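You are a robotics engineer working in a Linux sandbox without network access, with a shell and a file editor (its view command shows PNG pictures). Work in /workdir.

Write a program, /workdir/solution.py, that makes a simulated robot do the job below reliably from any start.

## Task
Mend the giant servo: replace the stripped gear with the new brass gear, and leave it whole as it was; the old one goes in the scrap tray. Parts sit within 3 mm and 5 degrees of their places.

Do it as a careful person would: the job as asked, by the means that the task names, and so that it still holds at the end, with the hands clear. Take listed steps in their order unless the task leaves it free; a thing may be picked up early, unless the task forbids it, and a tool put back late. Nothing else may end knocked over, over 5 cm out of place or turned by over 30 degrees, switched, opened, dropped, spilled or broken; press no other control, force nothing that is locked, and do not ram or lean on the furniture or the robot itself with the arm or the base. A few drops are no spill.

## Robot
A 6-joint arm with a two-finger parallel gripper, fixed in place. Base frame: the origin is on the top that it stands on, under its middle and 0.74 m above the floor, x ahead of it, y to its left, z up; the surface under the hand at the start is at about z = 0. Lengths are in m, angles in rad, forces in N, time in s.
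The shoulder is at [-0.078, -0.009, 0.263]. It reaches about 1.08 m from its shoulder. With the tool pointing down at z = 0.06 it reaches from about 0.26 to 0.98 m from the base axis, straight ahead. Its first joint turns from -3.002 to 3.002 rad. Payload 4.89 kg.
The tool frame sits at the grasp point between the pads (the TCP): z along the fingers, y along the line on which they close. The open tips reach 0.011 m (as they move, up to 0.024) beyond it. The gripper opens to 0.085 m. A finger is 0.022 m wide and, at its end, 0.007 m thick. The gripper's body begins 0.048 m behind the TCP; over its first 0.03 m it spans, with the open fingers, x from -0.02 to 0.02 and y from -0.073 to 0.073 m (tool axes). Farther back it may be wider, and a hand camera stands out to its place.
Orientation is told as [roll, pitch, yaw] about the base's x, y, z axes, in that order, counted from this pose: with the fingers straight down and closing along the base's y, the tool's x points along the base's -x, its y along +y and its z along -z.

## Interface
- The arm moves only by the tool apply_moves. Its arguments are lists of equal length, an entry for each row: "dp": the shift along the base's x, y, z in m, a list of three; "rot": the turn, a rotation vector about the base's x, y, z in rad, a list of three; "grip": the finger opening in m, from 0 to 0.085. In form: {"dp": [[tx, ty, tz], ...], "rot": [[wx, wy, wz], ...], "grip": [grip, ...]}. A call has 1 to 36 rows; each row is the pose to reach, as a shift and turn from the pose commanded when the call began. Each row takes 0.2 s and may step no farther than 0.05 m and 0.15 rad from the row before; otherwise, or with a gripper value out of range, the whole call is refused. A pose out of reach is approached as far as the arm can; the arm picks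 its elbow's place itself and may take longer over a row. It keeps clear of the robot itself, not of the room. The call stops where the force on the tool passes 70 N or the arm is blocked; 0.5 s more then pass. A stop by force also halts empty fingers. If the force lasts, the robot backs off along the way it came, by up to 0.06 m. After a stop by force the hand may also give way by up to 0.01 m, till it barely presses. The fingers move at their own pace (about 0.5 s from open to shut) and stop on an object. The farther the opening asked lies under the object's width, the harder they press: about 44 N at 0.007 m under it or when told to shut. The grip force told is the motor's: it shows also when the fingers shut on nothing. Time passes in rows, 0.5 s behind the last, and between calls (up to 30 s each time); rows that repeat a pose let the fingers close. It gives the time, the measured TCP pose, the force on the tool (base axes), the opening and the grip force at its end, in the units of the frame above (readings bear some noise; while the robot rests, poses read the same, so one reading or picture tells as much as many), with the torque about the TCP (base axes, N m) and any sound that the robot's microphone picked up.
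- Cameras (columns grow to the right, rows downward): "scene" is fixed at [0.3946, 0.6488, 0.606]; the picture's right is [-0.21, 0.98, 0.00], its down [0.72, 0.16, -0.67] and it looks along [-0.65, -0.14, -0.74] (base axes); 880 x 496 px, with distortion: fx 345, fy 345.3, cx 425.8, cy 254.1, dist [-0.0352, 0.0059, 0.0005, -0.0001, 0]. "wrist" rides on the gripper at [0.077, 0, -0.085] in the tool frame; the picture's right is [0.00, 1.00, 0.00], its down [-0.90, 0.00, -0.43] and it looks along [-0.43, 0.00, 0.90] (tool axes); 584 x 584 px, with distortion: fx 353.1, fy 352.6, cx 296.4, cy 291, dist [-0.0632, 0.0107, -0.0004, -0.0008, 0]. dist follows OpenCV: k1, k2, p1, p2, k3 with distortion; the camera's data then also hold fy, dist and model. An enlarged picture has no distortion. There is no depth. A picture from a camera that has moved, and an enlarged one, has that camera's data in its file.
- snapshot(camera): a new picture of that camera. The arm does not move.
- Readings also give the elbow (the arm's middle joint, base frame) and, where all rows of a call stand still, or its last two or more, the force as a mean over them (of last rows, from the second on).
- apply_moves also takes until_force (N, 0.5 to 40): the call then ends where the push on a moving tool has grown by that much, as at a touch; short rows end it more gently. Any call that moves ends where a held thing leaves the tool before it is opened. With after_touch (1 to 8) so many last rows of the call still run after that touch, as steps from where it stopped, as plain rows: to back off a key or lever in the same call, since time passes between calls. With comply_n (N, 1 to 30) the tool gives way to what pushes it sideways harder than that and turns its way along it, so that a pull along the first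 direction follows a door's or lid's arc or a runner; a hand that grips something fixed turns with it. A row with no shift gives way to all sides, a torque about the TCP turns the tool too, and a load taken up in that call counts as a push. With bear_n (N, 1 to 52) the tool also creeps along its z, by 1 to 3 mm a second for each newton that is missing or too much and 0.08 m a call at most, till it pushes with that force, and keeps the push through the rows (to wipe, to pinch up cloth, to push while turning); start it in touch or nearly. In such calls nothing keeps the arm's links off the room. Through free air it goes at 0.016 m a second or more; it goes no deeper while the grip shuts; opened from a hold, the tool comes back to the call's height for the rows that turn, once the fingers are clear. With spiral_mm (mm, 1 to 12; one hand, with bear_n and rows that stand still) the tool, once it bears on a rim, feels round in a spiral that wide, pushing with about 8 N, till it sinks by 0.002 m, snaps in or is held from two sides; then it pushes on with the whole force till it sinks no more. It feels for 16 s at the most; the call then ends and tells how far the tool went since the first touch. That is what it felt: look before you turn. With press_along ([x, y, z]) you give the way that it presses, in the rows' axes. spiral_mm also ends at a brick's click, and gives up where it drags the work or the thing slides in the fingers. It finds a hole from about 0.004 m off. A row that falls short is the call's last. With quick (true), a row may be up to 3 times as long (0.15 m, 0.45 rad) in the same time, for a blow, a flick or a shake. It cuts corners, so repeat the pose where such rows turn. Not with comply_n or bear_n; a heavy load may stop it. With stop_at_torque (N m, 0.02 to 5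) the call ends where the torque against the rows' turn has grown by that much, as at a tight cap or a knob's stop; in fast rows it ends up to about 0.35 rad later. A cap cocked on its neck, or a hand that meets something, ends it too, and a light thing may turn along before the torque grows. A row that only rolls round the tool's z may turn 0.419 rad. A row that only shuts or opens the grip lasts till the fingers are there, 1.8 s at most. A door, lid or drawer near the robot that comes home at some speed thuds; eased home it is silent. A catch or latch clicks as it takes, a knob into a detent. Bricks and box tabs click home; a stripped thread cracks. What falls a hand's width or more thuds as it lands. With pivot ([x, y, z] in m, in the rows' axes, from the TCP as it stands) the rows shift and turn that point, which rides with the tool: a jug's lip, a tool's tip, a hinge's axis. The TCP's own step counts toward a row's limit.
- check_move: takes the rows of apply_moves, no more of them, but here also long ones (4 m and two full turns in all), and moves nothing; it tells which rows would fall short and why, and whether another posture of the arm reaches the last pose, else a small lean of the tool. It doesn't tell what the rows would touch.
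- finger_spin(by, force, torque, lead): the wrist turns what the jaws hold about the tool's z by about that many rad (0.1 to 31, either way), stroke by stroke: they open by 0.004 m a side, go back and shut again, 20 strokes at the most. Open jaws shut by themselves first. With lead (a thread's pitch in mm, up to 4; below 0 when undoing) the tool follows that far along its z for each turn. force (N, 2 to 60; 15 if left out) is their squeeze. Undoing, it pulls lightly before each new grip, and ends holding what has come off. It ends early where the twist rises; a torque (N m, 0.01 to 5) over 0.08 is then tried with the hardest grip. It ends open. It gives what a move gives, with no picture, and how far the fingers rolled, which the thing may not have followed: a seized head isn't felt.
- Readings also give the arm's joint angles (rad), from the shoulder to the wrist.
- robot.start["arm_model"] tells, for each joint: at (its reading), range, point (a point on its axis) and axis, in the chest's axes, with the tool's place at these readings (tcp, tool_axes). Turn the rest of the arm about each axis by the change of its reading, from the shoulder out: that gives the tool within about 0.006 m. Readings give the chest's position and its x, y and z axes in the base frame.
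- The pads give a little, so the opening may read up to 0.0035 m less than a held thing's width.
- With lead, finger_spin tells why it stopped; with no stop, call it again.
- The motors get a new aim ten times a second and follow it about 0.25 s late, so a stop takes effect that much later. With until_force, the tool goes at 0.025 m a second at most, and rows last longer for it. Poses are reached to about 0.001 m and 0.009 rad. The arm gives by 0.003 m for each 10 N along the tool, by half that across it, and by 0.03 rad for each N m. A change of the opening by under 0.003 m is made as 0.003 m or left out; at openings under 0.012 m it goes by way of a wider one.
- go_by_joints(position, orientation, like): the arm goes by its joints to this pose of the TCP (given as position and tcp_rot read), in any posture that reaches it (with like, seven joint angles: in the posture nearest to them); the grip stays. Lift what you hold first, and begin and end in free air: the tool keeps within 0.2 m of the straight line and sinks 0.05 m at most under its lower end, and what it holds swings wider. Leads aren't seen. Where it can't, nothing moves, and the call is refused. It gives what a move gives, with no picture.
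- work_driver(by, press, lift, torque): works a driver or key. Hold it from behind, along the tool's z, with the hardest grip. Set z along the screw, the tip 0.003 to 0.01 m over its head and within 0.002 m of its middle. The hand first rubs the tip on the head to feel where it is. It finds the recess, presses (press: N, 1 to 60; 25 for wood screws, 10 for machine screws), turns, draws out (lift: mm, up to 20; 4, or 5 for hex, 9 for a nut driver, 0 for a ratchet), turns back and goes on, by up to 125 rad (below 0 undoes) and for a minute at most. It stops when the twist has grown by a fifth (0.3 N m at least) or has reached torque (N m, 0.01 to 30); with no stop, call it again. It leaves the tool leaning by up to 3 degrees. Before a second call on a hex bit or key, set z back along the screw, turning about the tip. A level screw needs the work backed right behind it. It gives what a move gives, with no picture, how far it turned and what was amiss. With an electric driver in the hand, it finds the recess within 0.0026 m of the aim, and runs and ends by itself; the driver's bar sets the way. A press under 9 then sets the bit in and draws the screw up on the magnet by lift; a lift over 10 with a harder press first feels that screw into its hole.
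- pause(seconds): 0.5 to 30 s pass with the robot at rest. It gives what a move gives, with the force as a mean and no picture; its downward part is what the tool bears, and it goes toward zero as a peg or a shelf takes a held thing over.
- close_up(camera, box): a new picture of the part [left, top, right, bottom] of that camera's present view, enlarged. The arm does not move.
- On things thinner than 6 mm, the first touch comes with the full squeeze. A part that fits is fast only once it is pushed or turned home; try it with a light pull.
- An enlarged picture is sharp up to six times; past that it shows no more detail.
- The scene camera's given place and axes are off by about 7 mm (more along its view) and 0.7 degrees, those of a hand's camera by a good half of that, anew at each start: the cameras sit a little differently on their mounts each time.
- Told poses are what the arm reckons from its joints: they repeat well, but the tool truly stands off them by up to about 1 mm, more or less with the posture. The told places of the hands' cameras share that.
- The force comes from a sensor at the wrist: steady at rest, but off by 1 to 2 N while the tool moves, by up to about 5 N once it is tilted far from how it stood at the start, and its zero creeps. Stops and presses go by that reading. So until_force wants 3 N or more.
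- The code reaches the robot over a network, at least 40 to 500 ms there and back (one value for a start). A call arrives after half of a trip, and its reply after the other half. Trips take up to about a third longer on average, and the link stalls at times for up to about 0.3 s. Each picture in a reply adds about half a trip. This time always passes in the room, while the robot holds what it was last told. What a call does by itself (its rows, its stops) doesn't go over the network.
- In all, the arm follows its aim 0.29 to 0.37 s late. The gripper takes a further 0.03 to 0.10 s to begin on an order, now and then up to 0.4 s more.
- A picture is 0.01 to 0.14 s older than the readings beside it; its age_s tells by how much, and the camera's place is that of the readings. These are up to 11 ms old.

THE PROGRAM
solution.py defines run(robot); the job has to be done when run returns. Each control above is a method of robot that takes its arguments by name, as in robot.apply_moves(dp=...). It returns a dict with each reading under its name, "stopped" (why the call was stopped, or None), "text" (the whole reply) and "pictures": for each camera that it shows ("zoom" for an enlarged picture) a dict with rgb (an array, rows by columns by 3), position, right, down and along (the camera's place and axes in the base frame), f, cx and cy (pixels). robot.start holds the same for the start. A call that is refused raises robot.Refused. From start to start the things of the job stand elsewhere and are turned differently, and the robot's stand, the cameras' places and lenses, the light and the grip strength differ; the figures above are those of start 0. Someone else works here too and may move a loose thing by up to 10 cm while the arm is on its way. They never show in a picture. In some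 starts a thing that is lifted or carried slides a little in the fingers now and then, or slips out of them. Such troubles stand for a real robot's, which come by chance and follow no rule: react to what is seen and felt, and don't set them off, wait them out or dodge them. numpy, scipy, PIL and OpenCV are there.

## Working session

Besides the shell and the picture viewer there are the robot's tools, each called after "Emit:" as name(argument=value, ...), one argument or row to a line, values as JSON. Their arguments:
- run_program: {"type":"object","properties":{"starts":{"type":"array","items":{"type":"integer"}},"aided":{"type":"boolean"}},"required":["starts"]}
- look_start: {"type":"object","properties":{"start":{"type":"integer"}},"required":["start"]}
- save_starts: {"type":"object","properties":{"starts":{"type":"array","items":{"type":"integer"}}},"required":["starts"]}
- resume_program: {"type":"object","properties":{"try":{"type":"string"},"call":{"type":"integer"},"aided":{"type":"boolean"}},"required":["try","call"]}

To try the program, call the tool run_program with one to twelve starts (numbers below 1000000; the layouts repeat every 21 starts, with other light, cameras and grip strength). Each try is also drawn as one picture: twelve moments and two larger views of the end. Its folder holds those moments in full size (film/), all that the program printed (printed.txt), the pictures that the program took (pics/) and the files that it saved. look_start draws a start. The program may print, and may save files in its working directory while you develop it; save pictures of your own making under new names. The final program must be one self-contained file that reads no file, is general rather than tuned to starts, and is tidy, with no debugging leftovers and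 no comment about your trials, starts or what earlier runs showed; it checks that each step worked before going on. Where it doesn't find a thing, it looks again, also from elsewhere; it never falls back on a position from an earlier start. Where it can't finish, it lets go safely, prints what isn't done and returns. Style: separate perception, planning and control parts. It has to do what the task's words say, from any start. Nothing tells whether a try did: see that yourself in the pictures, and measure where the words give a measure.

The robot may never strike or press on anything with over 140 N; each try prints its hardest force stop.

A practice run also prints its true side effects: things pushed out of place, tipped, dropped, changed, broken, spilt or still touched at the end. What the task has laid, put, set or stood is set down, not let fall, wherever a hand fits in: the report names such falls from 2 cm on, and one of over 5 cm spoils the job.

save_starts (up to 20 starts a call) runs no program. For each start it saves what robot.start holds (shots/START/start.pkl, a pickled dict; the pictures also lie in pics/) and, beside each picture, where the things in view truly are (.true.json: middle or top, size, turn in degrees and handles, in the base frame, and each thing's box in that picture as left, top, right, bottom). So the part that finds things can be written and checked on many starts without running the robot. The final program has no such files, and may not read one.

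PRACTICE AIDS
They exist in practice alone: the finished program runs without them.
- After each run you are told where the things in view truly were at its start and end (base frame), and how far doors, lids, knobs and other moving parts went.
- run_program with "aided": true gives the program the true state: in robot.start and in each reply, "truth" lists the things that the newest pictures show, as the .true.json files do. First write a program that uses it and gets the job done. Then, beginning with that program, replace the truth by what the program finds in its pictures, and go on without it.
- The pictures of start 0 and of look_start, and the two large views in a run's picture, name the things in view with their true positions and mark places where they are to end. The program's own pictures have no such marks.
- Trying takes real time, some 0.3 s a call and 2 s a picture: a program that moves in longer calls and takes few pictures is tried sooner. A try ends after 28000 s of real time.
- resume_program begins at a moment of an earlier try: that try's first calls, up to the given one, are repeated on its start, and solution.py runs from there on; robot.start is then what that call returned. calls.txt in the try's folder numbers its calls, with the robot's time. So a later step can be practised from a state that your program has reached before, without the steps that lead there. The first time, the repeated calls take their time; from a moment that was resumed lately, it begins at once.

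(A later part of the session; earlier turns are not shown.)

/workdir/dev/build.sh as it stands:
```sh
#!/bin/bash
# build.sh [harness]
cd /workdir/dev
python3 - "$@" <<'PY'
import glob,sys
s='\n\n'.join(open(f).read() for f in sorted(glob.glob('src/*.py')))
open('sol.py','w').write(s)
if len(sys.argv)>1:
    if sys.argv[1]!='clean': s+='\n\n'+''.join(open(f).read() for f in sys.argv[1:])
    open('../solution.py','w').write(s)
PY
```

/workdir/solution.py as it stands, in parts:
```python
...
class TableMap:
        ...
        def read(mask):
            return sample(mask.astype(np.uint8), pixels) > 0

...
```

```bash
cd /workdir/dev; cat src/6_plan.py src/7_control.py
```

```text
# ======================================================================= Planning

DOWN = np.diag([-1.0, 1.0, -1.0])
CARRY_HEIGHT = 0.135      # of the TCP over the table; a held part then clears the servo
SURVEY_HEIGHT = 0.33
PITCHES = (-38 * DEG, 53 * DEG)      # beyond these the camera or the wrist would come near the table


class Trouble(Exception):
    """A step did not work out."""


class NoWay(Trouble):
    """No pose of the tool is both free and in reach."""


class Stuck(Trouble):
    """A step did not work out, and trying it again would not help."""


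def tool_axes(yaw, pitch=0.0):
    """The tool's axes with the fingers down, pitched about the line on which they close."""
    return turn_z(yaw) @ turn((0, pitch, 0)) @ DOWN


def tool_yaw(tool):
    return Pose(R=tool.R @ DOWN).yaw


def tool_lean(tool):
    """The rotation vector that leans the tool from straight down."""
    return turn_vector(tool.R @ tool_axes(tool_yaw(tool)).T)


def way_out(tool):
    """The steepest way up along which open fingers stay to both sides of what is between them."""
    return unit(UP - tool.R[:, 1] * tool.R[2, 1])


class Kinematics:
    """The arm's joints, in the posture that it starts in."""
    MARGIN = 0.2

    def __init__(self, start):
        model = start["arm_model"]
        chest = Pose(start["chest position"], np.array(start["chest axes"]).T)
        limits = np.array(model["range"])
        moving = limits[:, 1] > limits[:, 0]
        self.low, self.high = (limits[moving] + (self.MARGIN, -self.MARGIN)).T
        self.at = np.array(model["at"])[moving]
        self.points, self.axes = chest(model["point"])[moving], unit(np.array(model["axis"])[moving] @ chest.R.T)
        self.home = chest @ Pose(model["tcp"], Rotation.from_matrix(np.array(model["tool_axes"]).T).as_matrix())

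    def _forward(self, angles):
        frame, points, axes = Pose(), [], []
        for point, axis, R in zip(self.points, self.axes, turn(self.axes * (angles - self.at)[:, None])):
            points.append(frame(point))
            axes.append(frame.R @ axis)
            frame = frame @ Pose(point - R @ point, R)
        return frame @ self.home, np.array(points), np.array(axes)

    def outward(self, point):
        return unit((point - self.points[0]) * (1, 1, 0))

    def solve(self, goal):
        """The joint angles that put the tool at a goal, or None if it is out of reach."""
        a, b = self.outward(self.home.p), self.outward(goal.p)
        swing = np.arctan2(np.cross(a, b)[2], a @ b)
        angles = self.at.copy()
        angles[0] += swing * self.axes[0, 2]
        angles[-1] += wrap(tool_yaw(goal) - tool_yaw(self.home) - swing) * self.axes[-1, 2]
        for _ in range(20):
            tool, points, axes = self._forward(angles)
            error = np.r_[goal.p - tool.p, 0.3 * turn_vector(goal.R @ tool.R.T)]
            if np.linalg.norm(error) < 1e-4:
                angles[[0, -1]] = wrap(angles[[0, -1]])
                return angles if ((angles >= self.low) & (angles <= self.high)).all() else None
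            jacobian = np.c_[np.cross(axes, tool.p - points), 0.3 * axes].T
            step = np.linalg.solve(jacobian.T @ jacobian + 1e-5 * np.eye(len(angles)), jacobian.T @ error)
            angles += step / max(1.0, np.abs(step).max() / 0.5)
            angles[1:-1] = np.clip(angles[1:-1], self.low[1:-1], self.high[1:-1])
        return None

    def reaches(self, *goals):
        return all(self.solve(goal) is not None for goal in goals)

    def wrist_joints(self, tool):
        """Where the last three joints are, and the forearm's end; None if the pose is out of reach."""
        angles = self.solve(tool)
        if angles is None:
            return None
        points = self._forward(angles)[1]
        return np.vstack([points[-3:], 0.75 * points[-3] + 0.25 * points[-4]])

    def way(self, start, goal, step, swing):
        """Poses along the straight line to a goal, turning the way round that the wrist can."""
        spin = wrap(tool_yaw(goal) - tool_yaw(start))
        ends = (self.solve(start), self.solve(goal)) if abs(spin) > 0.2 else (None,)
        if all(end is not None for end in ends):
            by_joints = (ends[1] - ends[0])[[0, -1]] @ self.axes[[0, -1], 2]
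            spin = by_joints + wrap(spin - by_joints)
        yaw, lean, more = tool_yaw(start), tool_lean(start), tool_lean(goal) - tool_lean(start)
        count = int(max(np.linalg.norm(goal.p - start.p) / step, (abs(spin) + np.linalg.norm(more)) / swing)) + 1
        return [Pose(start.p + share * (goal.p - start.p), turn(lean + share * more) @ tool_axes(yaw + share * spin))
                for share in np.arange(1, count + 1) / count]

    def leanings(self, point):
        """Turns that lean the tool ever farther away from the base, which gains reach."""
        return [turn(np.cross(self.outward(point), UP) * angle * DEG) for angle in range(0, 41, 5)]

    def view(self, point, height, yaw, pitch=0.0):
        """A reachable pose at a height over a point, with the fingers pointing at it."""
        for lean in self.leanings(point):
            R = lean @ tool_axes(yaw, pitch)
            tool = Pose(point + R[:, 2] * height / R[2, 2], R)
            if self.reaches(tool):
                return tool
        return None


class Planner:
    """Chooses poses of the tool. can_go tells whether the arm would pass through poses clear of its own body."""

    def __init__(self, kinematics, can_go, bench, heading):
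        self.kinematics, self.can_go, self.bench, self.heading = kinematics, can_go, bench, heading

    def clearance(self, tool, gap, load=None, but=None):
        """How far the hand and its load stay from everything but the table and the given part."""
        points = [hand_shape(round(gap, 3)).surface, WRIST.surface]
        if load:
            points.append(load.held(load.part.shape.surface))
        points = tool(np.vstack(points))
        gaps = [self.bench.map.clearance(points)]
        low = points[points[:, 2] < self.bench.table + 0.11]
        if len(low):
            gaps += [shape.distance(pose.inverse()(low)).min() for shape, pose in self.bench.bodies(but)]
        joints = self.kinematics.wrist_joints(tool) if np.linalg.norm(tool_lean(tool)) > 22 * DEG else None
        if joints is not None:
            gaps += [self.bench.map.clearance(joints) - 0.05, joints[:, 2].min() - self.bench.table - 0.1]
        return min(gaps)

    def carrying(self, tool):
        return Pose((*tool.p[:2], max(tool.p[2], self.bench.table + CARRY_HEIGHT)), tool.R)

    def reaches(self, tool):
        return self.kinematics.reaches(tool, self.carrying(tool)) and self.can_go(self.carrying(tool), tool)

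    def route(self, start, goal, gap, load):
        """The poses over a start and over a goal between which the hand passes clear of everything."""
        enough = max(0.0, min(0.01, self.clearance(start, gap, load), self.clearance(goal, gap, load)) - 0.002)
        routes = []
        for height in np.arange(CARRY_HEIGHT, SURVEY_HEIGHT + 0.01, 0.04):
            ends = [pose.raised(max(0.0, self.bench.table + height - pose.p[2])) for pose in (start, goal)]
            if routes and not self.kinematics.reaches(*ends):
                break
            way = self.kinematics.way(*ends, step=0.03, swing=0.3)
            room = min((self.clearance(tool, gap, load) for tool in way[:-1]), default=1.0)
            if room > enough:
                return ends
            routes.append((room, ends))
        return max(routes, key=lambda item: item[0])[1]

    def view(self, point, height, gap, load=None, yaw=None):
        """A pose over a point of the table, no lower than a height, from which the camera sees it."""
        point = np.array([*point[:2], self.bench.table])
        for higher in (0.0, 0.05, 0.1, 0.2, -0.06):
            for offset in (0, 0.5, -0.5, 1.0, -1.0, 1.5, -1.5):
                tool = self.kinematics.view(point, height + higher, (self.heading if yaw is None else yaw) + offset)
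                if tool is not None and self.clearance(tool, gap, load) > 0.01 and self.can_go(tool):
                    return tool
        raise NoWay("there is no free pose to look from")

    @staticmethod
    def grip(part, place, yaw, pitch=0.0):
        """The tool's pose for holding an upright part."""
        R, hold = tool_axes(yaw, pitch), part.hold
        to_tips = (hold.height - part.tips - FINGER_WIDTH / 2 * abs(np.sin(pitch))) / np.cos(pitch)
        return Pose(hold.centre(place) + R[:, 2] * (to_tips - tip_reach(hold.width)), R)

    def square(self, part, place):
        """The yaw at which to hold a part so that it goes back as it was with the hand's usual heading."""
        return self.heading + (0.0 if part.any_turn else wrap(place.yaw - self.bench.seats[part].yaw))

    def plain_grips(self, part, place):
        """(cost, tool pose, hold) of the grips on an upright part."""
        for offset in np.arange(-180, 180, 10 if part.round else 180) * DEG:
            for pitch in np.array([0, 7, -7, 14, -14, 21, -21, 28, -28]) * DEG:
                cost = 0.002 * abs(offset) + 0.012 * (offset != 0 and not part.any_turn)
                tool = self.grip(part, place, self.square(part, place) + offset, pitch)
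                yield cost + 0.03 * abs(pitch) + 0.006 * (pitch != 0), tool, part.hold

    @staticmethod
    def closing_lines(part, hold, place):
        """The directions in which the fingers can close on a fallen part."""
        if part.round and place.tilt > 174 * DEG:
            return [turn_z(angle)[:, 1] for angle in np.arange(8) * np.pi / 4]
        line = unit(np.cross(place.R[:, 2], UP)) if part.round else place.R[:, hold.across]
        return [line, -line] if abs(line[2]) < 0.65 else []

    def rescue_grips(self, part, place):
        """(cost, tool pose, hold) of the grips on a fallen part; those that can right it farthest cost least."""
        for hold in part.rescues:
            for line in self.closing_lines(part, hold, place):
                down = unit(line * line[2] - UP)
                for pitch in np.linspace(*PITCHES, 14):
                    R = np.c_[np.cross(line, down), line, down] @ turn((0, pitch, 0))
                    for aside, bite in ((0, 0.004), (0.004, 0.003), (0.007, 0.003), (0.0085, 0.002)):
                        on_pad = (-aside * np.sign(R[2, 0]), 0, tip_reach(hold.width) - bite)
                        tool = Pose(hold.centre(place) - R @ on_pad, R)
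                        if tool(hand_shape(hold.width).surface)[:, 2].min() > self.bench.table + 0.0006:
                            for tilt, release in self.releases(Load(part, hold, tool.inverse() @ place))[:1]:
                                yield (0.03 * tilt + 0.008 * (pitch ** 2 + release ** 2) + aside + 0.1 * hold.width
                                       + 0.001 * abs(wrap(tool_yaw(tool) - self.heading))), tool, hold
                            break

    def choose_grip(self, part):
        """The tool's pose and the hold for the plainest grip on a part that the arm reaches and that has room."""
        place = self.bench.places[part]
        if self.bench.seated(part):
            return self.grip(part, place, self.square(part, place)), part.hold
        options = self.plain_grips(part, place) if place.stands else self.rescue_grips(part, place)
        best, best_cost = None, np.inf
        for cost, tool, hold in sorted(options, key=lambda item: item[0]):
            if cost >= best_cost:
                break
            room = self.clearance(tool, hold.opening, but=part)
            cost += 3 * max(0.0, 0.004 - room)
            if room > -0.003 and cost < best_cost and self.reaches(tool):
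                best, best_cost = (tool, hold), cost
        if best is None:
            raise NoWay(f"there is no way to grip the {part.name}")
        return best

    @staticmethod
    def laying(load, point, R):
        """The tool's pose, with the given axes, that lays its load on a point of a level top."""
        place = Pose(R=R) @ load.held
        return Pose(point - (*load.part.middle(place)[:2], place(load.part.shape.surface)[:, 2].min()), R)

    def releases(self, load):
        """(tilt of the load, pitch of the tool) at which it can be let go on a level top, the most upright first."""
        axis, found = DOWN @ load.held.R[:, 2], []
        for tilt in np.array(load.part.rests) * DEG:
            for pitch in sorted({*wrap(np.array([tilt, -tilt]) - np.arctan2(axis[0], axis[2]))}, key=abs):
                if PITCHES[0] <= pitch <= PITCHES[1]:
                    tool = self.laying(load, np.zeros(3), tool_axes(0, pitch))
                    if tool(hand_shape(load.hold.width).surface)[:, 2].min() > 0.0003:
                        found.append((tilt, pitch))
        return found

    def fits(self, load, spot, tool):
        """Whether a part can be laid at a spot with the tool's pose and be taken from there again."""
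        part, place = load.part, Pose(spot, (tool @ load.held).upright().R)
        again = self.grip(part, place, self.heading if load.rescued else self.square(part, place))
        return (self.bench.map.room[self.bench.map.cells(spot)] > part.radius + 0.012
                and self.clearance(tool, load.hold.opening, load) > 0.008
                and self.clearance(again, load.hold.opening) > 0.008
                and self.kinematics.reaches(again.shifted(0.02 * self.kinematics.outward(spot)))
                and self.reaches(tool))

    def choose_spot(self, load):
        """A roomy spot of bare table near the servo, and the tool's pose that lays the load there."""
        part, table_map = load.part, self.bench.map
        spots, room = table_map.points[::5, ::5].reshape(-1, 3), table_map.room[::5, ::5].ravel()
        for shape, pose in self.bench.bodies():
            room = np.minimum(room, shape.distance(pose.inverse()(spots + UP * 0.004)))
        away = np.linalg.norm(spots - self.bench.servo.p, axis=1)
        cost = away + 3 * np.maximum(0.0, part.radius + (0.07 if load.rescued else 0.04) - room) + 0.3 * (
            (spots - self.bench.servo.p) @ self.kinematics.outward(self.bench.servo.p))
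        usable = np.flatnonzero((room > part.radius + 0.012) & (away < 0.26))
        for _, pitch in self.releases(load) + [(None, 0.0)]:
            for offset in (0, 0.8, -0.8, 1.6, -1.6, 2.4, -2.4):
                for spot in spots[usable[np.argsort(cost[usable])][:200:4 if load.rescued else 1]]:
                    tool = self.laying(load, spot, tool_axes(self.heading + offset, pitch))
                    if self.fits(load, spot, tool):
                        return spot, tool
        raise NoWay(f"there is no free spot for the {part.name}")

    def level_pitch(self, load):
        """The tool's pitch at which its load stands as nearly upright as it can."""
        return next((pitch for _, pitch in self.releases(load)), 0.0)

    def into_tray(self, load):
        """The tool's pose that sets its load on the tray's floor, leaning no more than the reach demands."""
        tray, pitch = self.bench.tray, self.level_pitch(load)
        spots = sorted(((x, y, 0.004) for x in (0, -0.014, 0.014, -0.027, 0.027) for y in (0, -0.012, 0.012)),
                       key=lambda spot: np.hypot(*spot[:2]))
        for lean in self.kinematics.leanings(tray.p):
            for spot in tray(spots):
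                for offset in (0, 0.5, -0.5, 1.0, -1.0, 1.6, -1.6):
                    tool = self.laying(load, spot, lean @ tool_axes(self.heading + offset, pitch))
                    if not self.kinematics.reaches(tool, self.carrying(tool)):
                        break
                    if self.clearance(tool.raised(0.004), load.hold.opening, load) > 0.003 and self.reaches(tool):
                        return tool
        raise NoWay("there is no way into the tray")

    def into_seat(self, load):
        """The tool's pose that puts its load in its seat, or None if it is held too far askew for that."""
        part, seat = load.part, self.bench.seats[load.part]
        yaw = (Pose(R=tool_axes(self.heading)) @ load.held).yaw
        tool = Pose(seat.p, turn_z(yaw + wrap(seat.yaw - yaw, part.period))) @ load.held.inverse()
        askew = abs(wrap(tool_yaw(tool) - self.heading)) > 6 * DEG + part.period % np.pi / 2
        leans = np.linalg.norm(tool_lean(tool)) > 6 * DEG
        return None if load.rescued or askew or leans or not self.kinematics.reaches(tool) else tool
# ======================================================================= Control

class Dropped(Trouble):
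    """The held part has left the fingers."""

    def __init__(self, part, pose):
        super().__init__(f"the {part.name} slipped out of the fingers")
        self.part, self.pose = part, pose


class Arm:
    """Moves the tool to poses in the base frame and keeps track of what it holds."""

    def __init__(self, robot):
        self.robot, self.reading = robot, robot.start
        self.kinematics = Kinematics(robot.start)
        self.lean = np.eye(3)
        self.opening = min(self.gap, WIDEST)
        self.load = None
        self.sounds = ""
        self._aim = self.told

    @property
    def told(self):
        return Pose(self.reading["position"], Rotation.from_euler("xyz", self.reading["tcp_rot"]).as_matrix() @ DOWN)

    @property
    def pose(self):
        """The measured pose, with the error of the tool's tilt taken out."""
        return self.told.leaned(self.lean)

    @property
    def aim(self):
        return self._aim.leaned(self.lean)

    @property
    def gap(self):
        return self.reading["finger_gap"]

    @property
    def force(self):
        return np.array(self.reading["force"])

    def _way(self, goals, step, swing):
        poses = [self._aim]
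        for goal in goals:
            goal = goal.leaned(self.lean.T)
            if np.linalg.norm(goal.p - poses[-1].p) + np.linalg.norm(goal.R - poses[-1].R) > 1e-5:
                poses += self.kinematics.way(poses[-1], goal, step, swing)
        return poses

    def _rows(self, poses):
        return {"dp": [(pose.p - self._aim.p).tolist() for pose in poses],
                "rot": [turn_vector(pose.R @ self._aim.R.T).tolist() for pose in poses],
                "grip": [self.opening] * len(poses)}

    def can_go(self, *goals):
        """Asks the robot whether it would get through the goals; only it knows where its own body is."""
        return "would fall short" not in self.robot.check_move(**self._rows(self._way(goals, 0.1, 0.5)))["text"]

    def _send(self, poses, **options):
        start = self._aim
        self.reading = self.robot.apply_moves(**self._rows(poses), **options)
        self._aim = poses[-1]
        self.sounds += "".join(line for line in self.reading["text"].splitlines() if line.startswith("heard"))
        stop, told = self.reading["stopped"] or "", self.told
        touched = "as was asked" in stop
        if touched:
            along = unit(poses[-1].p - start.p)
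            nearest = min(poses, key=lambda pose: np.linalg.norm(pose.p - told.p))
            self._aim = Pose(start.p + along * ((told.p - start.p) @ along), nearest.R)
        error = self._aim.inverse() @ told
        astray = np.linalg.norm(error.p) > 0.015 or np.linalg.norm(turn_vector(error.R)) > 0.06
        if astray or (stop and not touched) or "spiral_mm" in options:
            self._aim = told
        self._check_load()
        if (astray or stop) and not touched and "spiral_mm" not in options:
            raise Trouble(f"the arm did not get there ({stop or 'out of reach'})")
        return touched

    def _check_load(self):
        load = self.load
        if load and (self.gap < load.hold.width - 0.004 or "left the tool" in (self.reading["stopped"] or "")):
            self.load = None
            raise Dropped(load.part, self.pose @ load.held)

    def move(self, *goals, step=0.04, touch=None, rest=0):
        """Goes through the goals in straight lines, or until a touch of so many N; tells if there was one."""
        poses = self._way(goals, step, 0.13)
        poses = poses[1:] + poses[-1:] * rest
        options = {"until_force": touch} if touch else {}
        return any(self._send(poses[first:first + 22], **options) for first in range(0, len(poses), 22))

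    def lower(self, goal, touch, beyond=0.003, up=UP):
        """Sinks gently to a little under a goal; tells how far over it there was a touch, or None."""
        far = (self.aim.p - goal.p) @ up > 0.012
        touched = far and self.move(goal.shifted(0.006 * up), step=0.005, touch=touch + 2)
        touched = touched or self.move(goal.shifted(-beyond * up), step=0.002, touch=touch)
        return (self.pose.p - goal.p) @ up if touched else None

    def feel_for_hole(self):
        self._send([self._aim] * 10, bear_n=6, spiral_mm=3)

    def ease_off(self, free):
        """Comes up until the tool bears no more than the force that it read when it was free."""
        for _ in range(4):
            excess = (self.force - free)[2]
            if excess < 3:
                break
            self.move(self.aim.raised(0.0003 * excess), step=0.002, rest=1)

        self.opening = float(np.clip(opening, 0, WIDEST))
        self._send([self._aim])

    def release(self, opening):
        self.load = None
        self.set_grip(opening)

    def wait(self, seconds):
        self.reading = self.robot.pause(seconds=seconds)
        self._check_load()


class Eye:
    """The hand camera."""

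    def __init__(self, robot, arm):
        self.robot, self.arm = robot, arm
        self.lens = View(robot.start["pictures"]["wrist"])
        self.mount = arm.told.inverse() @ self.lens.pose

    def place(self, view):
        """Gives a view its pose from the tool's, and the hand as what covers it."""
        view.tool = self.arm.pose
        view.pose = view.tool @ self.mount
        view.covers = [(hand_shape(round(self.arm.gap, 4)), view.tool)]
        return view

    def wide(self):
        view = self.place(View(self.robot.snapshot(camera="wrist")["pictures"]["wrist"]))
        if self.arm.load:
            view.covers.append((self.arm.load.part.shape, view.tool @ self.arm.load.held))
        return view

    def close(self, point, radius):
        """An enlarged view of what lies within a radius of a point."""
        camera = self.arm.pose @ self.mount
        half = np.clip(self.lens.f * radius / max(camera.inverse()(point)[2], 0.05), 49, self.lens.size.min() / 2 - 1)
        middle = np.clip(self.lens.project(point, camera), half, self.lens.size - 1 - half)
        box = [int(side) for side in (*(middle - half), *(middle + half))]
        return self.place(View(self.robot.close_up(camera="wrist", box=box)["pictures"]["zoom"]))
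```

```bash
cd /workdir/dev; cat src/8_job.py
```

```text
# ======================================================================= Job

OVER_EVERYTHING = 0.38
SURE = 0.42               # the share of a part's edges that has to be met
ATTEMPTS = 7


class Lookout:
    """Takes the hand to where it can see, and keeps the picture of the bench up to date."""

    def __init__(self, robot, arm):
        self.robot, self.arm, self.eye = robot, arm, Eye(robot, arm)
        self.bench = self.planner = None
        self.last_seen, self.fallen = {}, set()

    def fly(self, goal):
        """Goes to a goal high over everything, before anything is known of the table."""
        start = self.arm.aim
        for share in (0.0, 0.1, 0.2, 0.3, 0.5):
            over = Pose((*(start.p + share * (goal.p - start.p))[:2], max(start.p[2], OVER_EVERYTHING)), start.R)
            if self.arm.can_go(over, goal):
                self.arm.move(over, goal, rest=1)
                return True
        return False

    def servo_hints(self):
        """Rough poses of what may be the servo: from the fixed camera first, then from looking round."""
        def ranked(view):
            found = [find_servo(view, spot) for spot in colour_spots(view, "teal", 0.04, 0.0005, 0.01)[:10]]
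            return [pose for met, pose in sorted(found, key=lambda item: -item[0])[:2] if met > 0.3]

        post = self.arm.aim
        yield from ranked(View(self.robot.start["pictures"]["scene"]))
        for angle in np.array([0, 60, 120, 180, -120, -60]) * DEG:
            tool = Pose((*post.p[:2], OVER_EVERYTHING), tool_axes(tool_yaw(post) + angle, -0.45))
            if self.arm.kinematics.reaches(tool) and self.fly(tool):
                yield from ranked(self.eye.wide())

    def find_servo(self):
        """Finds the servo, calibrates the hand camera on it and maps the table round it."""
        self.arm.set_grip(WIDEST)
        for hint in self.servo_hints():
            point = hint.p * (1, 1, 0)
            tools = [self.arm.kinematics.view(point, SURVEY_HEIGHT, hint.yaw + offset)
                     for offset in (0, np.pi, np.pi / 2, -np.pi / 2)]
            if not any(tool and self.fly(tool) for tool in tools):
                continue
            wide = self.eye.wide()
            spots = colour_spots(wide, "teal", 0.04, 0.001, 0.008)
            for spot in sorted(spots, key=lambda spot: np.linalg.norm(spot - point))[:5]:
                met, servo = find_servo(self.eye.close(spot, 0.16), spot)
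                if met > 0.6 and self.calibrate(servo, wide):
                    return
        raise Trouble("the servo is not to be seen")

    def calibrate(self, servo, wide):
        kinematics = self.arm.kinematics
        flipped = not kinematics.reaches(Pose(servo((0, 0, 0.1)), tool_axes(servo.yaw)))
        heading = servo.yaw + np.pi * flipped
        self.adopt(servo, heading, wide)
        views, middle = [], servo((0, 0, 0.05))
        for offset, pitch in ((-1.2, 0), (1.2, 0), (0, -0.35), (0, 0.35), (0, 0)):
            tool = kinematics.view(middle, 0.105, heading + offset, pitch)
            if tool is not None and self.planner.clearance(tool, self.arm.gap) > 0.01 and self.arm.can_go(tool):
                self.travel(tool)
                views.append(self.eye.close(middle, 0.075))
        if len(views) < 2:
            return False
        mount, lean, found, met = calibrate(views, servo, self.eye.mount)
        if met < 0.55:
            return False
        self.eye.mount, self.arm.lean = mount, lean
        wide.pose = wide.tool.leaned(lean) @ mount
        self.adopt(found, heading + wrap(found.yaw - servo.yaw), wide)
        return True

    def adopt(self, servo, heading, wide):
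        self.bench = Bench(servo)
        self.planner = Planner(self.arm.kinematics, self.arm.can_go, self.bench, heading)
        self.read_table(wide)

    def travel(self, goal):
        """Goes up, across and, watching the force, down to a goal."""
        up, over = self.planner.route(self.arm.aim, goal, self.arm.gap, self.arm.load)
        self.arm.move(up, over, rest=2)
        if over.p[2] > goal.p[2] and self.arm.move(goal, step=0.005, touch=8, rest=1):
            raise Trouble("something is in the hand's way")

    def read_table(self, view):
        """Updates the map from a wide view; tells whether the tray showed in it."""
        others = [body for body in self.bench.bodies() if body[0] is not TRAY]
        fit, tray = find_tray(view, self.bench.table, others)
        if fit > 0.75:
            self.bench.tray = tray
        self.bench.map.update(view, self.bench.bodies())
        return fit > 0.75

    def survey(self, point, height=CARRY_HEIGHT, yaw=None):
        """Looks at the table round a point; returns the view and whether the tray showed in it."""
        self.travel(self.planner.view(point, height, self.arm.gap, self.arm.load, yaw))
        view = self.eye.wide()
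        return view, self.read_table(view)

    def sight(self, part, guess, radius):
        """Looks closely for a part within a radius of a guess, and notes its place if it is there."""
        view, covers = self.eye.close(part.middle(guess), 1.3 * part.radius + radius), self.bench.bodies(but=part)
        met, pose = (find_standing if guess.stands else find_lying)(view, part, guess, radius, covers)
        seen = met > (SURE if guess.stands else 0.7 * part.sure)
        if seen:
            self.bench.places[part] = pose
        return seen

    def examine(self, part, floor, radius):
        """Looks from three sides for a part that lies any way up near a pose, and notes its place if it is there."""
        views, height = [], 0.16 + floor.p[2] - self.bench.table
        try:
            for offset in (-1.3, 0, 1.3):
                self.travel(self.planner.view(floor.p, height, self.arm.gap, yaw=self.planner.heading + offset))
                views.append(self.eye.close(part.middle(floor), 1.3 * part.radius + radius))
        except NoWay:
            return False
        met, pose = find_fallen(views, part, floor, radius, self.bench.bodies(but=part))
        if met > part.sure:
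            self.bench.places[part] = pose.upright() if pose.stands else pose
            self.fallen.discard(part)
        return met > part.sure

    def lose(self, part, pose):
        """Notes that a part was last at a pose and may lie any way up now."""
        self.bench.places.pop(part, None)
        self.last_seen[part] = pose
        self.fallen.add(part)

    def search_spots(self, part, view, last):
        """(pose, radius) of the places where a missing part may be, the likeliest first."""
        around, area = np.array([*last.p[:2], self.bench.table]), np.pi * part.radius ** 2
        likely = self.bench.map.things(0.25 * area, 5 * area)
        if part.colour:
            likely += colour_spots(view, part.colour, self.bench.table + part.height / 2, 0.1 * area, 2 * area)
        steps = np.arange(-2, 3) * 0.08
        tiles = [around + (x, y, 0) for x in steps for y in steps]
        tiles = [tile for tile in tiles if self.bench.map.room[self.bench.map.cells(tile)] < 0.05]

        def on_table(spots, least, most):
            spots = sorted((np.linalg.norm((spot - around)[:2]), *spot[:2]) for spot in spots)
            poses = [Pose((x, y, self.bench.table), last.R) for away, x, y in spots if least <= away < most]
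            return [(pose, 0.045) for pose in poses if view.contains(view.project(pose.p), 10)]

        seat, on_servo = self.bench.seats[part], []
        if part in self.last_seen and np.linalg.norm((seat.p - around)[:2]) < 0.1:
            on_servo = [(seat, 0.008), (Pose((*self.bench.servo.p[:2], seat.p[2]), seat.R), 0.045)]
        return on_table(likely, 0, 0.12) + on_servo + on_table(likely, 0.12, 0.3) + on_table(tiles, 0, 0.3)

    def search(self, part):
        """Looks for a part that is not where it was: first for it upright, unless it fell, then any way up."""
        if part in self.bench.places:
            self.last_seen[part] = self.bench.places.pop(part)
        last = self.last_seen.get(part, self.bench.servo).upright()
        rounds = [(look, offset) for look in (self.sight, self.examine) for offset in (0, 1.3, -1.3)]
        for look, offset in rounds[3 * (part in self.fallen):]:
            view, looked = self.survey(last.p, SURVEY_HEIGHT, self.planner.heading + offset)[0], []
            for guess, radius in self.search_spots(part, view, last):
                if all(np.linalg.norm(guess.p - spot) > 0.55 * near for spot, near in looked):
                    looked.append((guess.p, radius))
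                    if look(part, guess, radius):
                        self.bench.map.update(view, self.bench.bodies())
                        return
        raise Stuck(f"the {part.name} is not to be seen")

    def hover(self, part, grip):
        """The tool's pose over a grip, with the fingertips clear of the part."""
        place = self.bench.places[part]
        top = max(place(part.shape.surface)[:, 2].max() + 0.016, self.bench.table + 0.036)
        tips = grip(hand_shape(part.hold.width).surface)[:, 2].min()
        return grip.shifted(way_out(grip) * (top - tips))

    def locate(self, part):
        """Measures a part from just over it, with the fingers open; returns the tool's pose and the hold for it."""
        for _ in range(4):
            if part not in self.bench.places:
                self.search(part)
            if not self.bench.seated(part):
                view, _ = self.survey(self.bench.places[part].p, CARRY_HEIGHT + 0.05 * self.bench.on_servo(part))
                if not self.sight(part, self.bench.places[part], 0.02):
                    self.search(part)
                    continue
                self.bench.map.update(view, self.bench.bodies())
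            expected = self.bench.places[part]
            grip, hold = self.planner.choose_grip(part)
            self.arm.opening = hold.opening
            self.travel(self.hover(part, grip))
            if not self.sight(part, expected, 0.008):
                self.search(part)
                continue
            place = self.bench.places[part]
            shift = hold.centre(place) - hold.centre(expected)
            turned = 0.0 if part.round else Pose(R=place.R @ expected.R.T).yaw
            turned = turned if place.stands else wrap(turned, np.pi)
            if np.linalg.norm(shift) < 0.004 and abs(turned) < 5 * DEG:
                return grip.shifted(shift).leaned(turn_z(turned)), hold
        raise Trouble(f"the {part.name} does not stay where it was seen")

    def locate_tray(self):
        around = (self.bench.tray or self.bench.servo).p
        for height, offset in ((CARRY_HEIGHT + 0.02, 0), (0.25, 0), (SURVEY_HEIGHT, 1.3), (SURVEY_HEIGHT, -1.3)):
            if self.survey(around, height, self.planner.heading + offset)[1]:
                return
        raise Trouble("the scrap tray is not to be seen")

    def measure_load(self):
        """Measures how a part that is held in the usual way sits in the fingers."""
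        load = self.arm.load
        if not load.rescued:
            view = self.eye.close(load.part.middle(self.arm.pose @ load.held), 1.3 * load.part.radius + 0.009)
            met, held = find_held(view, load)
            if met > 0.8 * SURE:
                load.held = held


class Job:
    def __init__(self, robot):
        self.arm = Arm(robot)
        self.look = Lookout(robot, self.arm)
        self.steps = [
            ("find the servo", self.look.find_servo),
            ("take off the horn disc", lambda: self.remove(HORN)),
            ("take off the gear cover", lambda: self.remove(COVER)),
            ("take out the output gear", lambda: self.remove(OUTPUT_GEAR)),
            ("put the stripped gear in the scrap tray", self.scrap),
            ("fit the brass gear", lambda: self.install(NEW_GEAR)),
            ("put back the output gear", lambda: self.install(OUTPUT_GEAR)),
            ("put back the gear cover", lambda: self.install(COVER)),
            ("put back the horn disc", lambda: self.install(HORN)),
            ("see that the stripped gear is still in the tray", self.check_tray)]
        self.untouched = {HORN, OUTPUT_GEAR, OLD_GEAR}

    @property
    def bench(self):
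        return self.look.bench

    @property
    def planner(self):
        return self.look.planner

    def note_turn(self, part):
        """Keeps how a part was turned in its seat, so that it or its spare goes back the same way."""
        if part in self.untouched and self.bench.seated(part):
            self.untouched.remove(part)
            seat = Pose(self.bench.seats[part].p, turn_z(self.bench.places[part].yaw))
            self.bench.seats[NEW_GEAR if part is OLD_GEAR else part] = seat

    def pick(self, part):
        grip, hold = self.look.locate(part)
        self.note_turn(part)
        up = way_out(grip)
        self.arm.move(grip.shifted(up * ((self.arm.aim.p - grip.p) @ up)), step=0.004, rest=1)
        early = self.arm.lower(grip, touch=4, beyond=0.0, up=up)
        if early is not None:
            if early > 0.002:
                raise Trouble(f"the fingers met something over the {part.name}")
            self.arm.move(self.arm.aim.raised(0.0007), rest=1)
        self.arm.set_grip(hold.width - 0.012)
        if abs(self.arm.gap - hold.width) > 0.0025:
            self.arm.set_grip(hold.opening)
            raise Trouble(f"the fingers missed the {part.name}")
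        on_servo = self.bench.on_servo(part)
        held = self.arm.pose.inverse() @ self.bench.places.pop(part)
        self.arm.load = Load(part, hold, held.shifted((0, -hold.centre(held)[1], 0)))
        start = self.arm.aim
        if (self.arm.move(start.raised(0.008), step=0.002, touch=30)
                or on_servo and self.arm.move(start.raised(part.engages + 0.005), step=0.005, touch=20)):
            self.let_go()
            raise Trouble(f"the {part.name} does not come free")

    def fetch(self, part, usable):
        """Gets a part into the fingers, setting it down and taking it anew until it sits in them usably."""
        for _ in range(6):
            if not self.arm.load:
                self.pick(part)
            if usable(self.arm.load):
                return
            self.set_aside()
        raise Trouble(f"the {part.name} cannot be stood upright")

    def let_go(self):
        load = self.arm.load
        self.bench.places[load.part] = self.arm.pose @ load.held
        self.arm.release(load.hold.opening)

    def confirm(self, part, place):
        """Backs the open hand away from a part just let go at a place, and sees how it came to rest."""
        self.arm.move(self.look.hover(part, self.arm.aim), step=0.01, rest=2)
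        if not (place.stands and self.look.sight(part, place.upright(), 0.008)):
            self.look.lose(part, place)
            self.look.search(part)

    def set_down(self, tool):
        self.arm.move(Pose((*tool.p[:2], self.arm.aim.p[2]), tool.R), step=0.004, rest=1)
        height = self.arm.lower(tool, touch=3, beyond=0.005)
        if height is None or height > 0.005:
            raise Trouble(f"the {self.arm.load.part.name} did not touch down where it should")
        self.let_go()

    def set_aside(self):
        """Lays the held part on a free spot of the table, as nearly upright as it can."""
        load = self.arm.load
        ahead = turn_z(self.planner.heading) @ (load.part.radius + 0.02, 0, 0)
        for _ in range(4):
            spot, tool = self.planner.choose_spot(load)
            self.look.survey(spot + ahead)
            if self.planner.fits(load, spot, tool):
                break
        else:
            raise Trouble(f"no spot stays free for the {load.part.name}")
        self.look.travel(tool.raised(0.035))
        if not load.rescued:
            self.look.measure_load()
            tool = self.planner.laying(load, spot, tool_axes(tool_yaw(tool), self.planner.level_pitch(load)))
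        self.set_down(tool)
        self.confirm(load.part, self.bench.places[load.part])

    def remove(self, part):
        if not self.arm.load:
            if part not in self.bench.places:
                self.look.search(part)
            if not self.bench.on_servo(part):
                return
            self.pick(part)
        self.set_aside()

    def scrap(self):
        self.fetch(OLD_GEAR, lambda load: not load.rescued)
        for _ in range(4):
            before = self.bench.tray
            self.look.locate_tray()
            if before and np.linalg.norm(before.p - self.bench.tray.p) < 0.01:
                break
        self.look.measure_load()
        tool = self.planner.into_tray(self.arm.load)
        self.look.travel(tool.raised(0.03))
        self.set_down(tool)
        if not self.seen_in_tray():
            raise Trouble("the stripped gear is not in the tray")

    def seen_in_tray(self):
        self.look.locate_tray()
        if self.look.sight(OLD_GEAR, self.bench.tray.raised(0.004), 0.045):
            return self.bench.in_tray(OLD_GEAR)
        return False

    def check_tray(self):
        if self.arm.load or not self.seen_in_tray():
            self.scrap()

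    def install(self, part):
        if not self.arm.load and part not in self.bench.places:
            self.look.search(part)
        if self.bench.seated(part) and not part.push:
            return
        self.fetch(part, self.planner.into_seat)
        self.insert(part)
        self.let_go()
        self.confirm(part, self.bench.seats[part])
        if not self.bench.seated(part):
            raise Trouble(f"the {part.name} does not sit in its place")

    def seat_pose(self):
        tool = self.planner.into_seat(self.arm.load)
        if tool is None:
            raise Trouble(f"the {self.arm.load.part.name} sits askew in the fingers")
        return tool

    def height_over_seat(self):
        load = self.arm.load
        return (self.arm.pose @ load.held).p[2] - self.bench.seats[load.part].p[2]

    def insert(self, part):
        """Slides the held part down into its seat, and feels for the way in if it stops short."""
        over = part.engages + 0.004
        self.look.travel(self.seat_pose().raised(over + 0.004))
        self.look.measure_load()
        tool = self.seat_pose()
        self.arm.move(tool.raised(over), step=0.002, rest=2)
        free, self.arm.sounds = self.arm.force, ""
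        self.arm.lower(tool, touch=4)
        if self.goes_home(part, free):
            return
        self.look.measure_load()
        if self.height_over_seat() > 0.002:
            self.arm.feel_for_hole()
            self.arm.ease_off(free)
            self.arm.lower(self.arm.aim.raised(-self.height_over_seat()), touch=4)
        if not self.goes_home(part, free):
            raise Trouble(f"the {part.name} did not go into its place")

    def goes_home(self, part, free):
        """Whether the held part is right down in its seat; one that snaps in is pressed until it is heard to."""
        self.arm.ease_off(free)
        if not part.push:
            return self.height_over_seat() < 0.002
        for force in (part.push, part.push + 8):
            if "snap" not in self.arm.sounds and self.height_over_seat() < 0.0035:
                self.arm.move(self.arm.aim.raised(-0.015), step=0.002, touch=force)
                self.arm.ease_off(free)
        return "snap" in self.arm.sounds

    def back_off(self, trouble):
        """Takes the hand up after a trouble, and notes where a dropped part went."""
        try:
            if isinstance(trouble, Dropped):
                self.look.lose(trouble.part, trouble.pose)
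                self.arm.set_grip(trouble.part.hold.opening)
                self.arm.wait(1.5)
            if self.planner:
                self.arm.move(self.planner.carrying(self.arm.aim), step=0.005, touch=30)
        except Dropped as dropped:
            self.back_off(dropped)

    def persist(self, step):
        for attempt in range(1, ATTEMPTS + 1):
            try:
                return step()
            except Trouble as trouble:
                self.back_off(trouble)
                if attempt == ATTEMPTS or isinstance(trouble, Stuck):
                    raise
                print(f"Trying again, since {trouble}.")

    def withdraw(self):
        """Sets down whatever is still held and takes the hand up."""
        if self.arm.load:
            try:
                self.set_aside()
            except Trouble:
                if self.arm.load:
                    self.arm.move(self.arm.aim.raised(self.bench.table - self.arm.aim.p[2]), step=0.004, touch=3)
                    self.let_go()
        if self.bench:
            self.arm.move(self.planner.carrying(self.arm.aim), step=0.02)
            self.arm.move(self.planner.view(self.bench.servo.p, 0.22, self.arm.gap))

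    def run(self):
        left = list(self.steps)
        try:
            while left:
                self.persist(left[0][1])
                left.pop(0)
        except (Trouble, self.arm.robot.Refused) as trouble:
            print(f"Stopped, since {trouble}. Not done: {'; '.join(name for name, _ in left)}.")
        try:
            self.withdraw()
        except (Trouble, self.arm.robot.Refused) as trouble:
            print(f"The hand is not clear, since {trouble}.")
        if not left:
            print("The servo is mended and the stripped gear is in the scrap tray.")


def run(robot):
    Job(robot).run()
```

```bash
cd /workdir/dev; cat harness.py drops.py; cat lg.sh sm.sh sm2.sh ed.py
```

```text
import sys, pickle as _pk, time as _time, traceback as _tb
np.set_printoptions(precision=2, suppress=True, linewidth=200)
_LOG=open('log.txt','w'); _T={}; _N=[0]; _S={}
_TN={'horn disc':'horn disc','gear cover':'gear cover','output gear':'output gear','stripped gear':'stripped gear','brass gear':'new brass gear'}
def _log(*a):
    print('%6.1f'%_S.get('t',0),*a,file=_LOG); _LOG.flush()
class _Rob:
    def __init__(s,r): s._r=r; s.start=r.start; s.Refused=r.Refused; s._upd(r.start)
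    def _upd(s,r):
        if 'time_s' in r: _S['t']=r['time_s']
        for t in r.get('truth',[]):
            if 'centre' not in t: continue
            o=_T.get(t['name']); job=_S.get('job'); held=job and job.arm.load and _TN[job.arm.load.part.name]
            if o and t['name'] not in (held,'rover wheel','rover motor') and np.linalg.norm(np.array(o['centre'])-t['centre'])>0.004: _log('TRUTHMOVED',t['name'],o['centre'],o['yaw'],'->',t['centre'],t['yaw'],t['tilt'])
            _T[t['name']]=t
    def __getattr__(s,n):
        f=getattr(s._r,n)
        def g(**k):
            r=f(**k); s._upd(r)
            if n=='apply_moves':
                extra=[l for l in r['text'].split('\n') if l.startswith(('heard','stopped')) or 'spiral_mm' in k and not ':' in l[:22]]
                _log('   mv',len(k['dp']),np.array(k['dp'][-1])*1e3,{a:b for a,b in k.items() if a not in('dp','rot','grip')},'p',r['position'],'F',r['force'],'gap',r['finger_gap'],[e[:70] for e in extra])
                if 'short' in r['text'] or np.linalg.norm(_S['job'].arm._aim.p+k['dp'][-1]-r['position'])>0.012 and not r['stopped']: _log('SHORT',r['text'].replace('\n',' ; ')[:900])
            if n=='check_move' and 'short' in r['text']: _log('CHECK',r['text'][:150])
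            if n in('snapshot','close_up'):
                _N[0]+=1; _S['pic']=r
            return r
        return g
def _true(part):
    t=_T.get(_TN[part.name])
    if t: return np.array(t['centre']),t
    return None,None
def _err(part,pose):
    c,t=_true(part); job=_S['job']
    if c is None: return ''
    if 'off' not in _S: return ''
    e=job.bench.servo.R.T@(part.middle(pose)-c-_S['off'])*1e3
    return 'err %s yaw %.1f tilt %.1f/%s'%(e,wrap(pose.yaw/DEG-t['yaw'],part.period/DEG),pose.tilt/DEG,t['tilt'])
def _save(tag,view,items,**extra):
    im=np.ascontiguousarray(view.rgb[:,:,::-1].astype(np.uint8))
    job=_S['job']
    if _S.get('pkl'): _pk.dump(dict(jpg=cv2.imencode('.png',im)[1],f=view.f,centre=view.centre,pose=(view.pose.p,view.pose.R),tool=(view.tool.p,view.tool.R),gap=job.arm.gap,truth=dict(_T),servo=(job.bench.servo.p,job.bench.servo.R) if job.bench else None,**extra),open('%03d_%s.pkl'%(_N[0],tag),'wb'))
    for shape,pose in items:
        for p in outline(view,shape,pose)[1]: cv2.circle(im,tuple(np.rint(p*16).astype(int)),12,(255,0,255),-1,cv2.LINE_AA,4)
    cv2.imwrite('%03d_%s.jpg'%(_N[0],tag),im)
def _wrap(name,after):
    f=globals()[name]
    def g(*a,**k):
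        t0=_time.process_time(); r=f(*a,**k); after(r,_time.process_time()-t0,*a,**k); return r
    globals()[name]=g
def _a(r,dt,view,part,guess,radius,covers):
    if sys._getframe(2).f_code.co_name=='find_fallen': return
    _log('rest',_N[0],part.name,'met %.2f'%r[0],'r',radius,'shift',(r[1].p-guess.p)*1e3,_err(part,r[1]),'%.1fs'%dt); _save('rest',view,[(part.shape,r[1])],part=part.name,guess=(guess.p,guess.R),radius=radius)
_wrap('find_standing',_a)
_wrap('find_lying',_a)
def _a(r,dt,views,part,floor,radius,covers):
    _log('fallen',_N[0],part.name,'met %.2f'%r[0],'at',_S['job'].bench.servo.inverse()(floor.p)*1e3,'r',radius,_err(part,r[1]),'%.1fs'%dt)
    for i,v in enumerate(views): _save('fal%d'%i,v,[(part.fallen,r[1])],part=part.name,guess=(floor.p,floor.R),radius=radius,bodies=[(p.name,q.p,q.R) for p,q in _S['job'].bench.places.items()])
_wrap('find_fallen',_a)
def _a(r,dt,view,load):
    part,held=load.part,load.held
    d=held.inverse()@r[1]
    _log('held',_N[0],part.name,'met %.2f'%r[0],'shift',(r[1].p-held.p)*1e3,'turn %.1f tilt %.1f'%(wrap(d.yaw,part.period)/DEG,d.tilt/DEG),_err(part,view.tool@r[1]),'%.1fs'%dt); _save('held',view,[(part.shape,view.tool@r[1])],part=part.name,held=(held.p,held.R))
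_wrap('find_held',_a)
def _a(r,dt,views,servo,mount):
    for i,v in enumerate(views): _save('cal%d'%i,v,[(WHOLE_SERVO,r[2])],guess=(servo.p,servo.R),mount=(mount.p,mount.R))
    if 'gear cover' in _T: _S['off']=r[2]((0,0,0.063))-_T['gear cover']['centre']
    _log('cal',len(views),'met %.2f'%r[3],'mount',(mount.inverse()@r[0]).p*1e3,'lean',turn_vector(r[1])/DEG,'servo',r[2].p*1e3,'%.1f'%(r[2].yaw/DEG),'off',_S.get('off',np.zeros(3))*1e3)
_wrap('calibrate',_a)
_wrap('find_servo',lambda r,dt,view,spot:_log('servo met %.2f'%r[0],r[1].p*1e3,'%.0f'%(r[1].yaw/DEG)))
_wrap('find_tray',lambda r,dt,*a:_log('tray fit %.2f'%r[0],r[1] and (r[1].p-_T.get('scrap tray',{}).get('centre',0))*1e3,'%.1fs'%dt))
_mu=TableMap.update
def _u(self,view,known):
    _mu(self,view,known)
    o=sample(view.rgb,view.project(self.points))[:,:,::-1].astype(np.uint8).copy()
    if self.depth is not None:
        o[self.depth>0]=o[self.depth>0]*0.6+(0,0,100); o[self.explained]=o[self.explained]*0.6+(100,0,0)
    cv2.imwrite('%03d_map.jpg'%_N[0],o); _save('wide',view,[])
TableMap.update=_u
def _trace(cls,name,show=None):
    f=getattr(cls,name)
    def g(self,*a,**k):
        t0=_time.process_time()
        if not show: _log('>',name,*[x.name for x in a if isinstance(x,Part)])
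        r=f(self,*a,**k)
        if show: _log('=',name,show(self,r),'%.1fs'%(_time.process_time()-t0))
        return r
    setattr(cls,name,g)
for _n in ('pick','set_aside','scrap','insert','goes_home','confirm','check_tray'): _trace(Job,_n)
for _n in ('locate','search','locate_tray'): _trace(Lookout,_n)
_trace(Planner,'choose_grip',lambda s,r:(round(wrap(tool_yaw(r[0])-s.heading)/DEG),round(-np.arcsin(r[0].R[2,0])/DEG*-1),r[1].width))
_trace(Planner,'choose_spot',lambda s,r:(s.bench.servo.inverse()(r[0])*1e3,round(wrap(tool_yaw(r[1])-s.heading)/DEG),'pitch',round(np.arcsin(r[1].R[2,0])/DEG),'tilt',round((r[1]@_S['job'].arm.load.held).tilt/DEG)))
_trace(Planner,'into_tray',lambda s,r:(s.bench.tray.inverse()(r.p)*1e3,round(wrap(tool_yaw(r)-s.heading)/DEG),round(Pose(R=r.R@DOWN).tilt/DEG)))
_trace(Planner,'route',lambda s,r:'%.0f %.0f'%((r[0].p[2]-s.bench.table)*1e3,(r[1].p[2]-s.bench.table)*1e3))
_trace(Job,'height_over_seat',lambda s,r:'%.1f lat %s'%(r*1e3,s.bench.servo.R.T@((s.arm.pose@s.arm.load.held).p-s.bench.seats[s.arm.load.part].p)*1e3))
_bo=Job.back_off
def _b(self,t):
    _log('TROUBLE',t,[(_T[n]['centre'],_T[n]['tilt']) for p,n in _TN.items() if p in str(t) and n in _T],self.arm.told.p*1e3); _bo(self,t)
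Job.back_off=_b
def run(robot):
    rob=_Rob(robot); job=Job(rob); _S['job']=job; _S['pkl']=True
    try: job.run()
    except Exception: _tb.print_exc(file=_LOG); _LOG.flush(); print(_tb.format_exc()[-900:])
    print('t',_S['t'],'pics',_N[0],'cpu %.0f'%_time.process_time())

# ---- injected drops (practice only)
_RNG=np.random.default_rng(); _HAZ=float(1/45); _MAXDROPS=3; _DATASET=False
_S['drops']=0
_ga=_Rob.__getattr__
def _ga2(s,n):
    g=_ga(s,n)
    if n!='apply_moves': return g
    def h(**k):
        job=_S['job']; arm=job.arm
        if arm.load and _S['drops']<_MAXDROPS and k.get('until_force',8) in (8,) and len(k['dp'])>1 and not _S.get('safe'):
            part=arm.load.part; width=arm.load.hold.width; fast='until_force' not in k
            for i in range(len(k['dp'])):
                if _RNG.random()<_HAZ*(3 if fast else 1):
                    _S['drops']+=1
                    m=min(len(k['dp']),i+3); k2=dict(k)
                    k2['dp']=k['dp'][:m]; k2['rot']=k['rot'][:m]; k2['grip']=k['grip'][:i]+[min(0.085,width+0.012)]*(m-i)
                    r=g(**k2)
                    r=g(dp=[[0,0,0]],rot=[[0,0,0]],grip=[k['grip'][0]])
                    r=dict(r); r['stopped']='the held thing left the tool'
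                    _log('INJECT',part.name,'row',i,'of',len(k['dp']),'fast' if fast else 'slow',job.bench.servo.inverse()(r['position'])*1e3)
                    return r
        return g(**k)
    return h
_Rob.__getattr__=_ga2
#!/bin/bash
grep -v -e '   mv' -e route -e 'servo met' -e 'tray fit' -e '> ' "$1/log.txt" | sed 's/  */ /g' | cut -c1-170
#!/bin/bash
for d in /workdir/runs/$1_start*; do echo == $(basename $d) $(tail -1 $d/printed.txt); /workdir/dev/lg.sh $d | grep -e TROUBLE -e TRUTHMOVED -e Error | grep -v 'gear motor'; /workdir/dev/lg.sh $d | grep height_over | uniq -f1 | awk '{printf "%s | ", substr($0,index($0,"seat")+5)}' | sed 's/0.0s//g'; echo; done
#!/bin/bash
for d in /workdir/runs/$1_start*; do echo == $(basename $d) $(tail -2 $d/printed.txt | cut -c1-60); /workdir/dev/lg.sh $d | grep -e INJECT -e LANDED -e TROUBLE -e Error | grep -v 'slipped out'; done
def sub(f,a,b):
    f='/workdir/dev/src/'+f if '/' not in f else f
    s=open(f).read(); assert s.count(a)==1,(f,a[:60],s.count(a)); open(f,'w').write(s.replace(a,b))
def between(f,a,b,new):
    f='/workdir/dev/src/'+f
    s=open(f).read(); assert s.count(a)==1,(f,a,s.count(a)); i=s.index(a); j=s.index(b,i+1) if b else len(s); open(f,'w').write(s[:i]+new+s[j:])
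```

```bash
cd /workdir/dev; ./build.sh harness.py; python3 -c "import ast;ast.parse(open('/workdir/solution.py').read())"; wc /workdir/solution.py
```

```text
 1939 10646 94105 /workdir/solution.py
```

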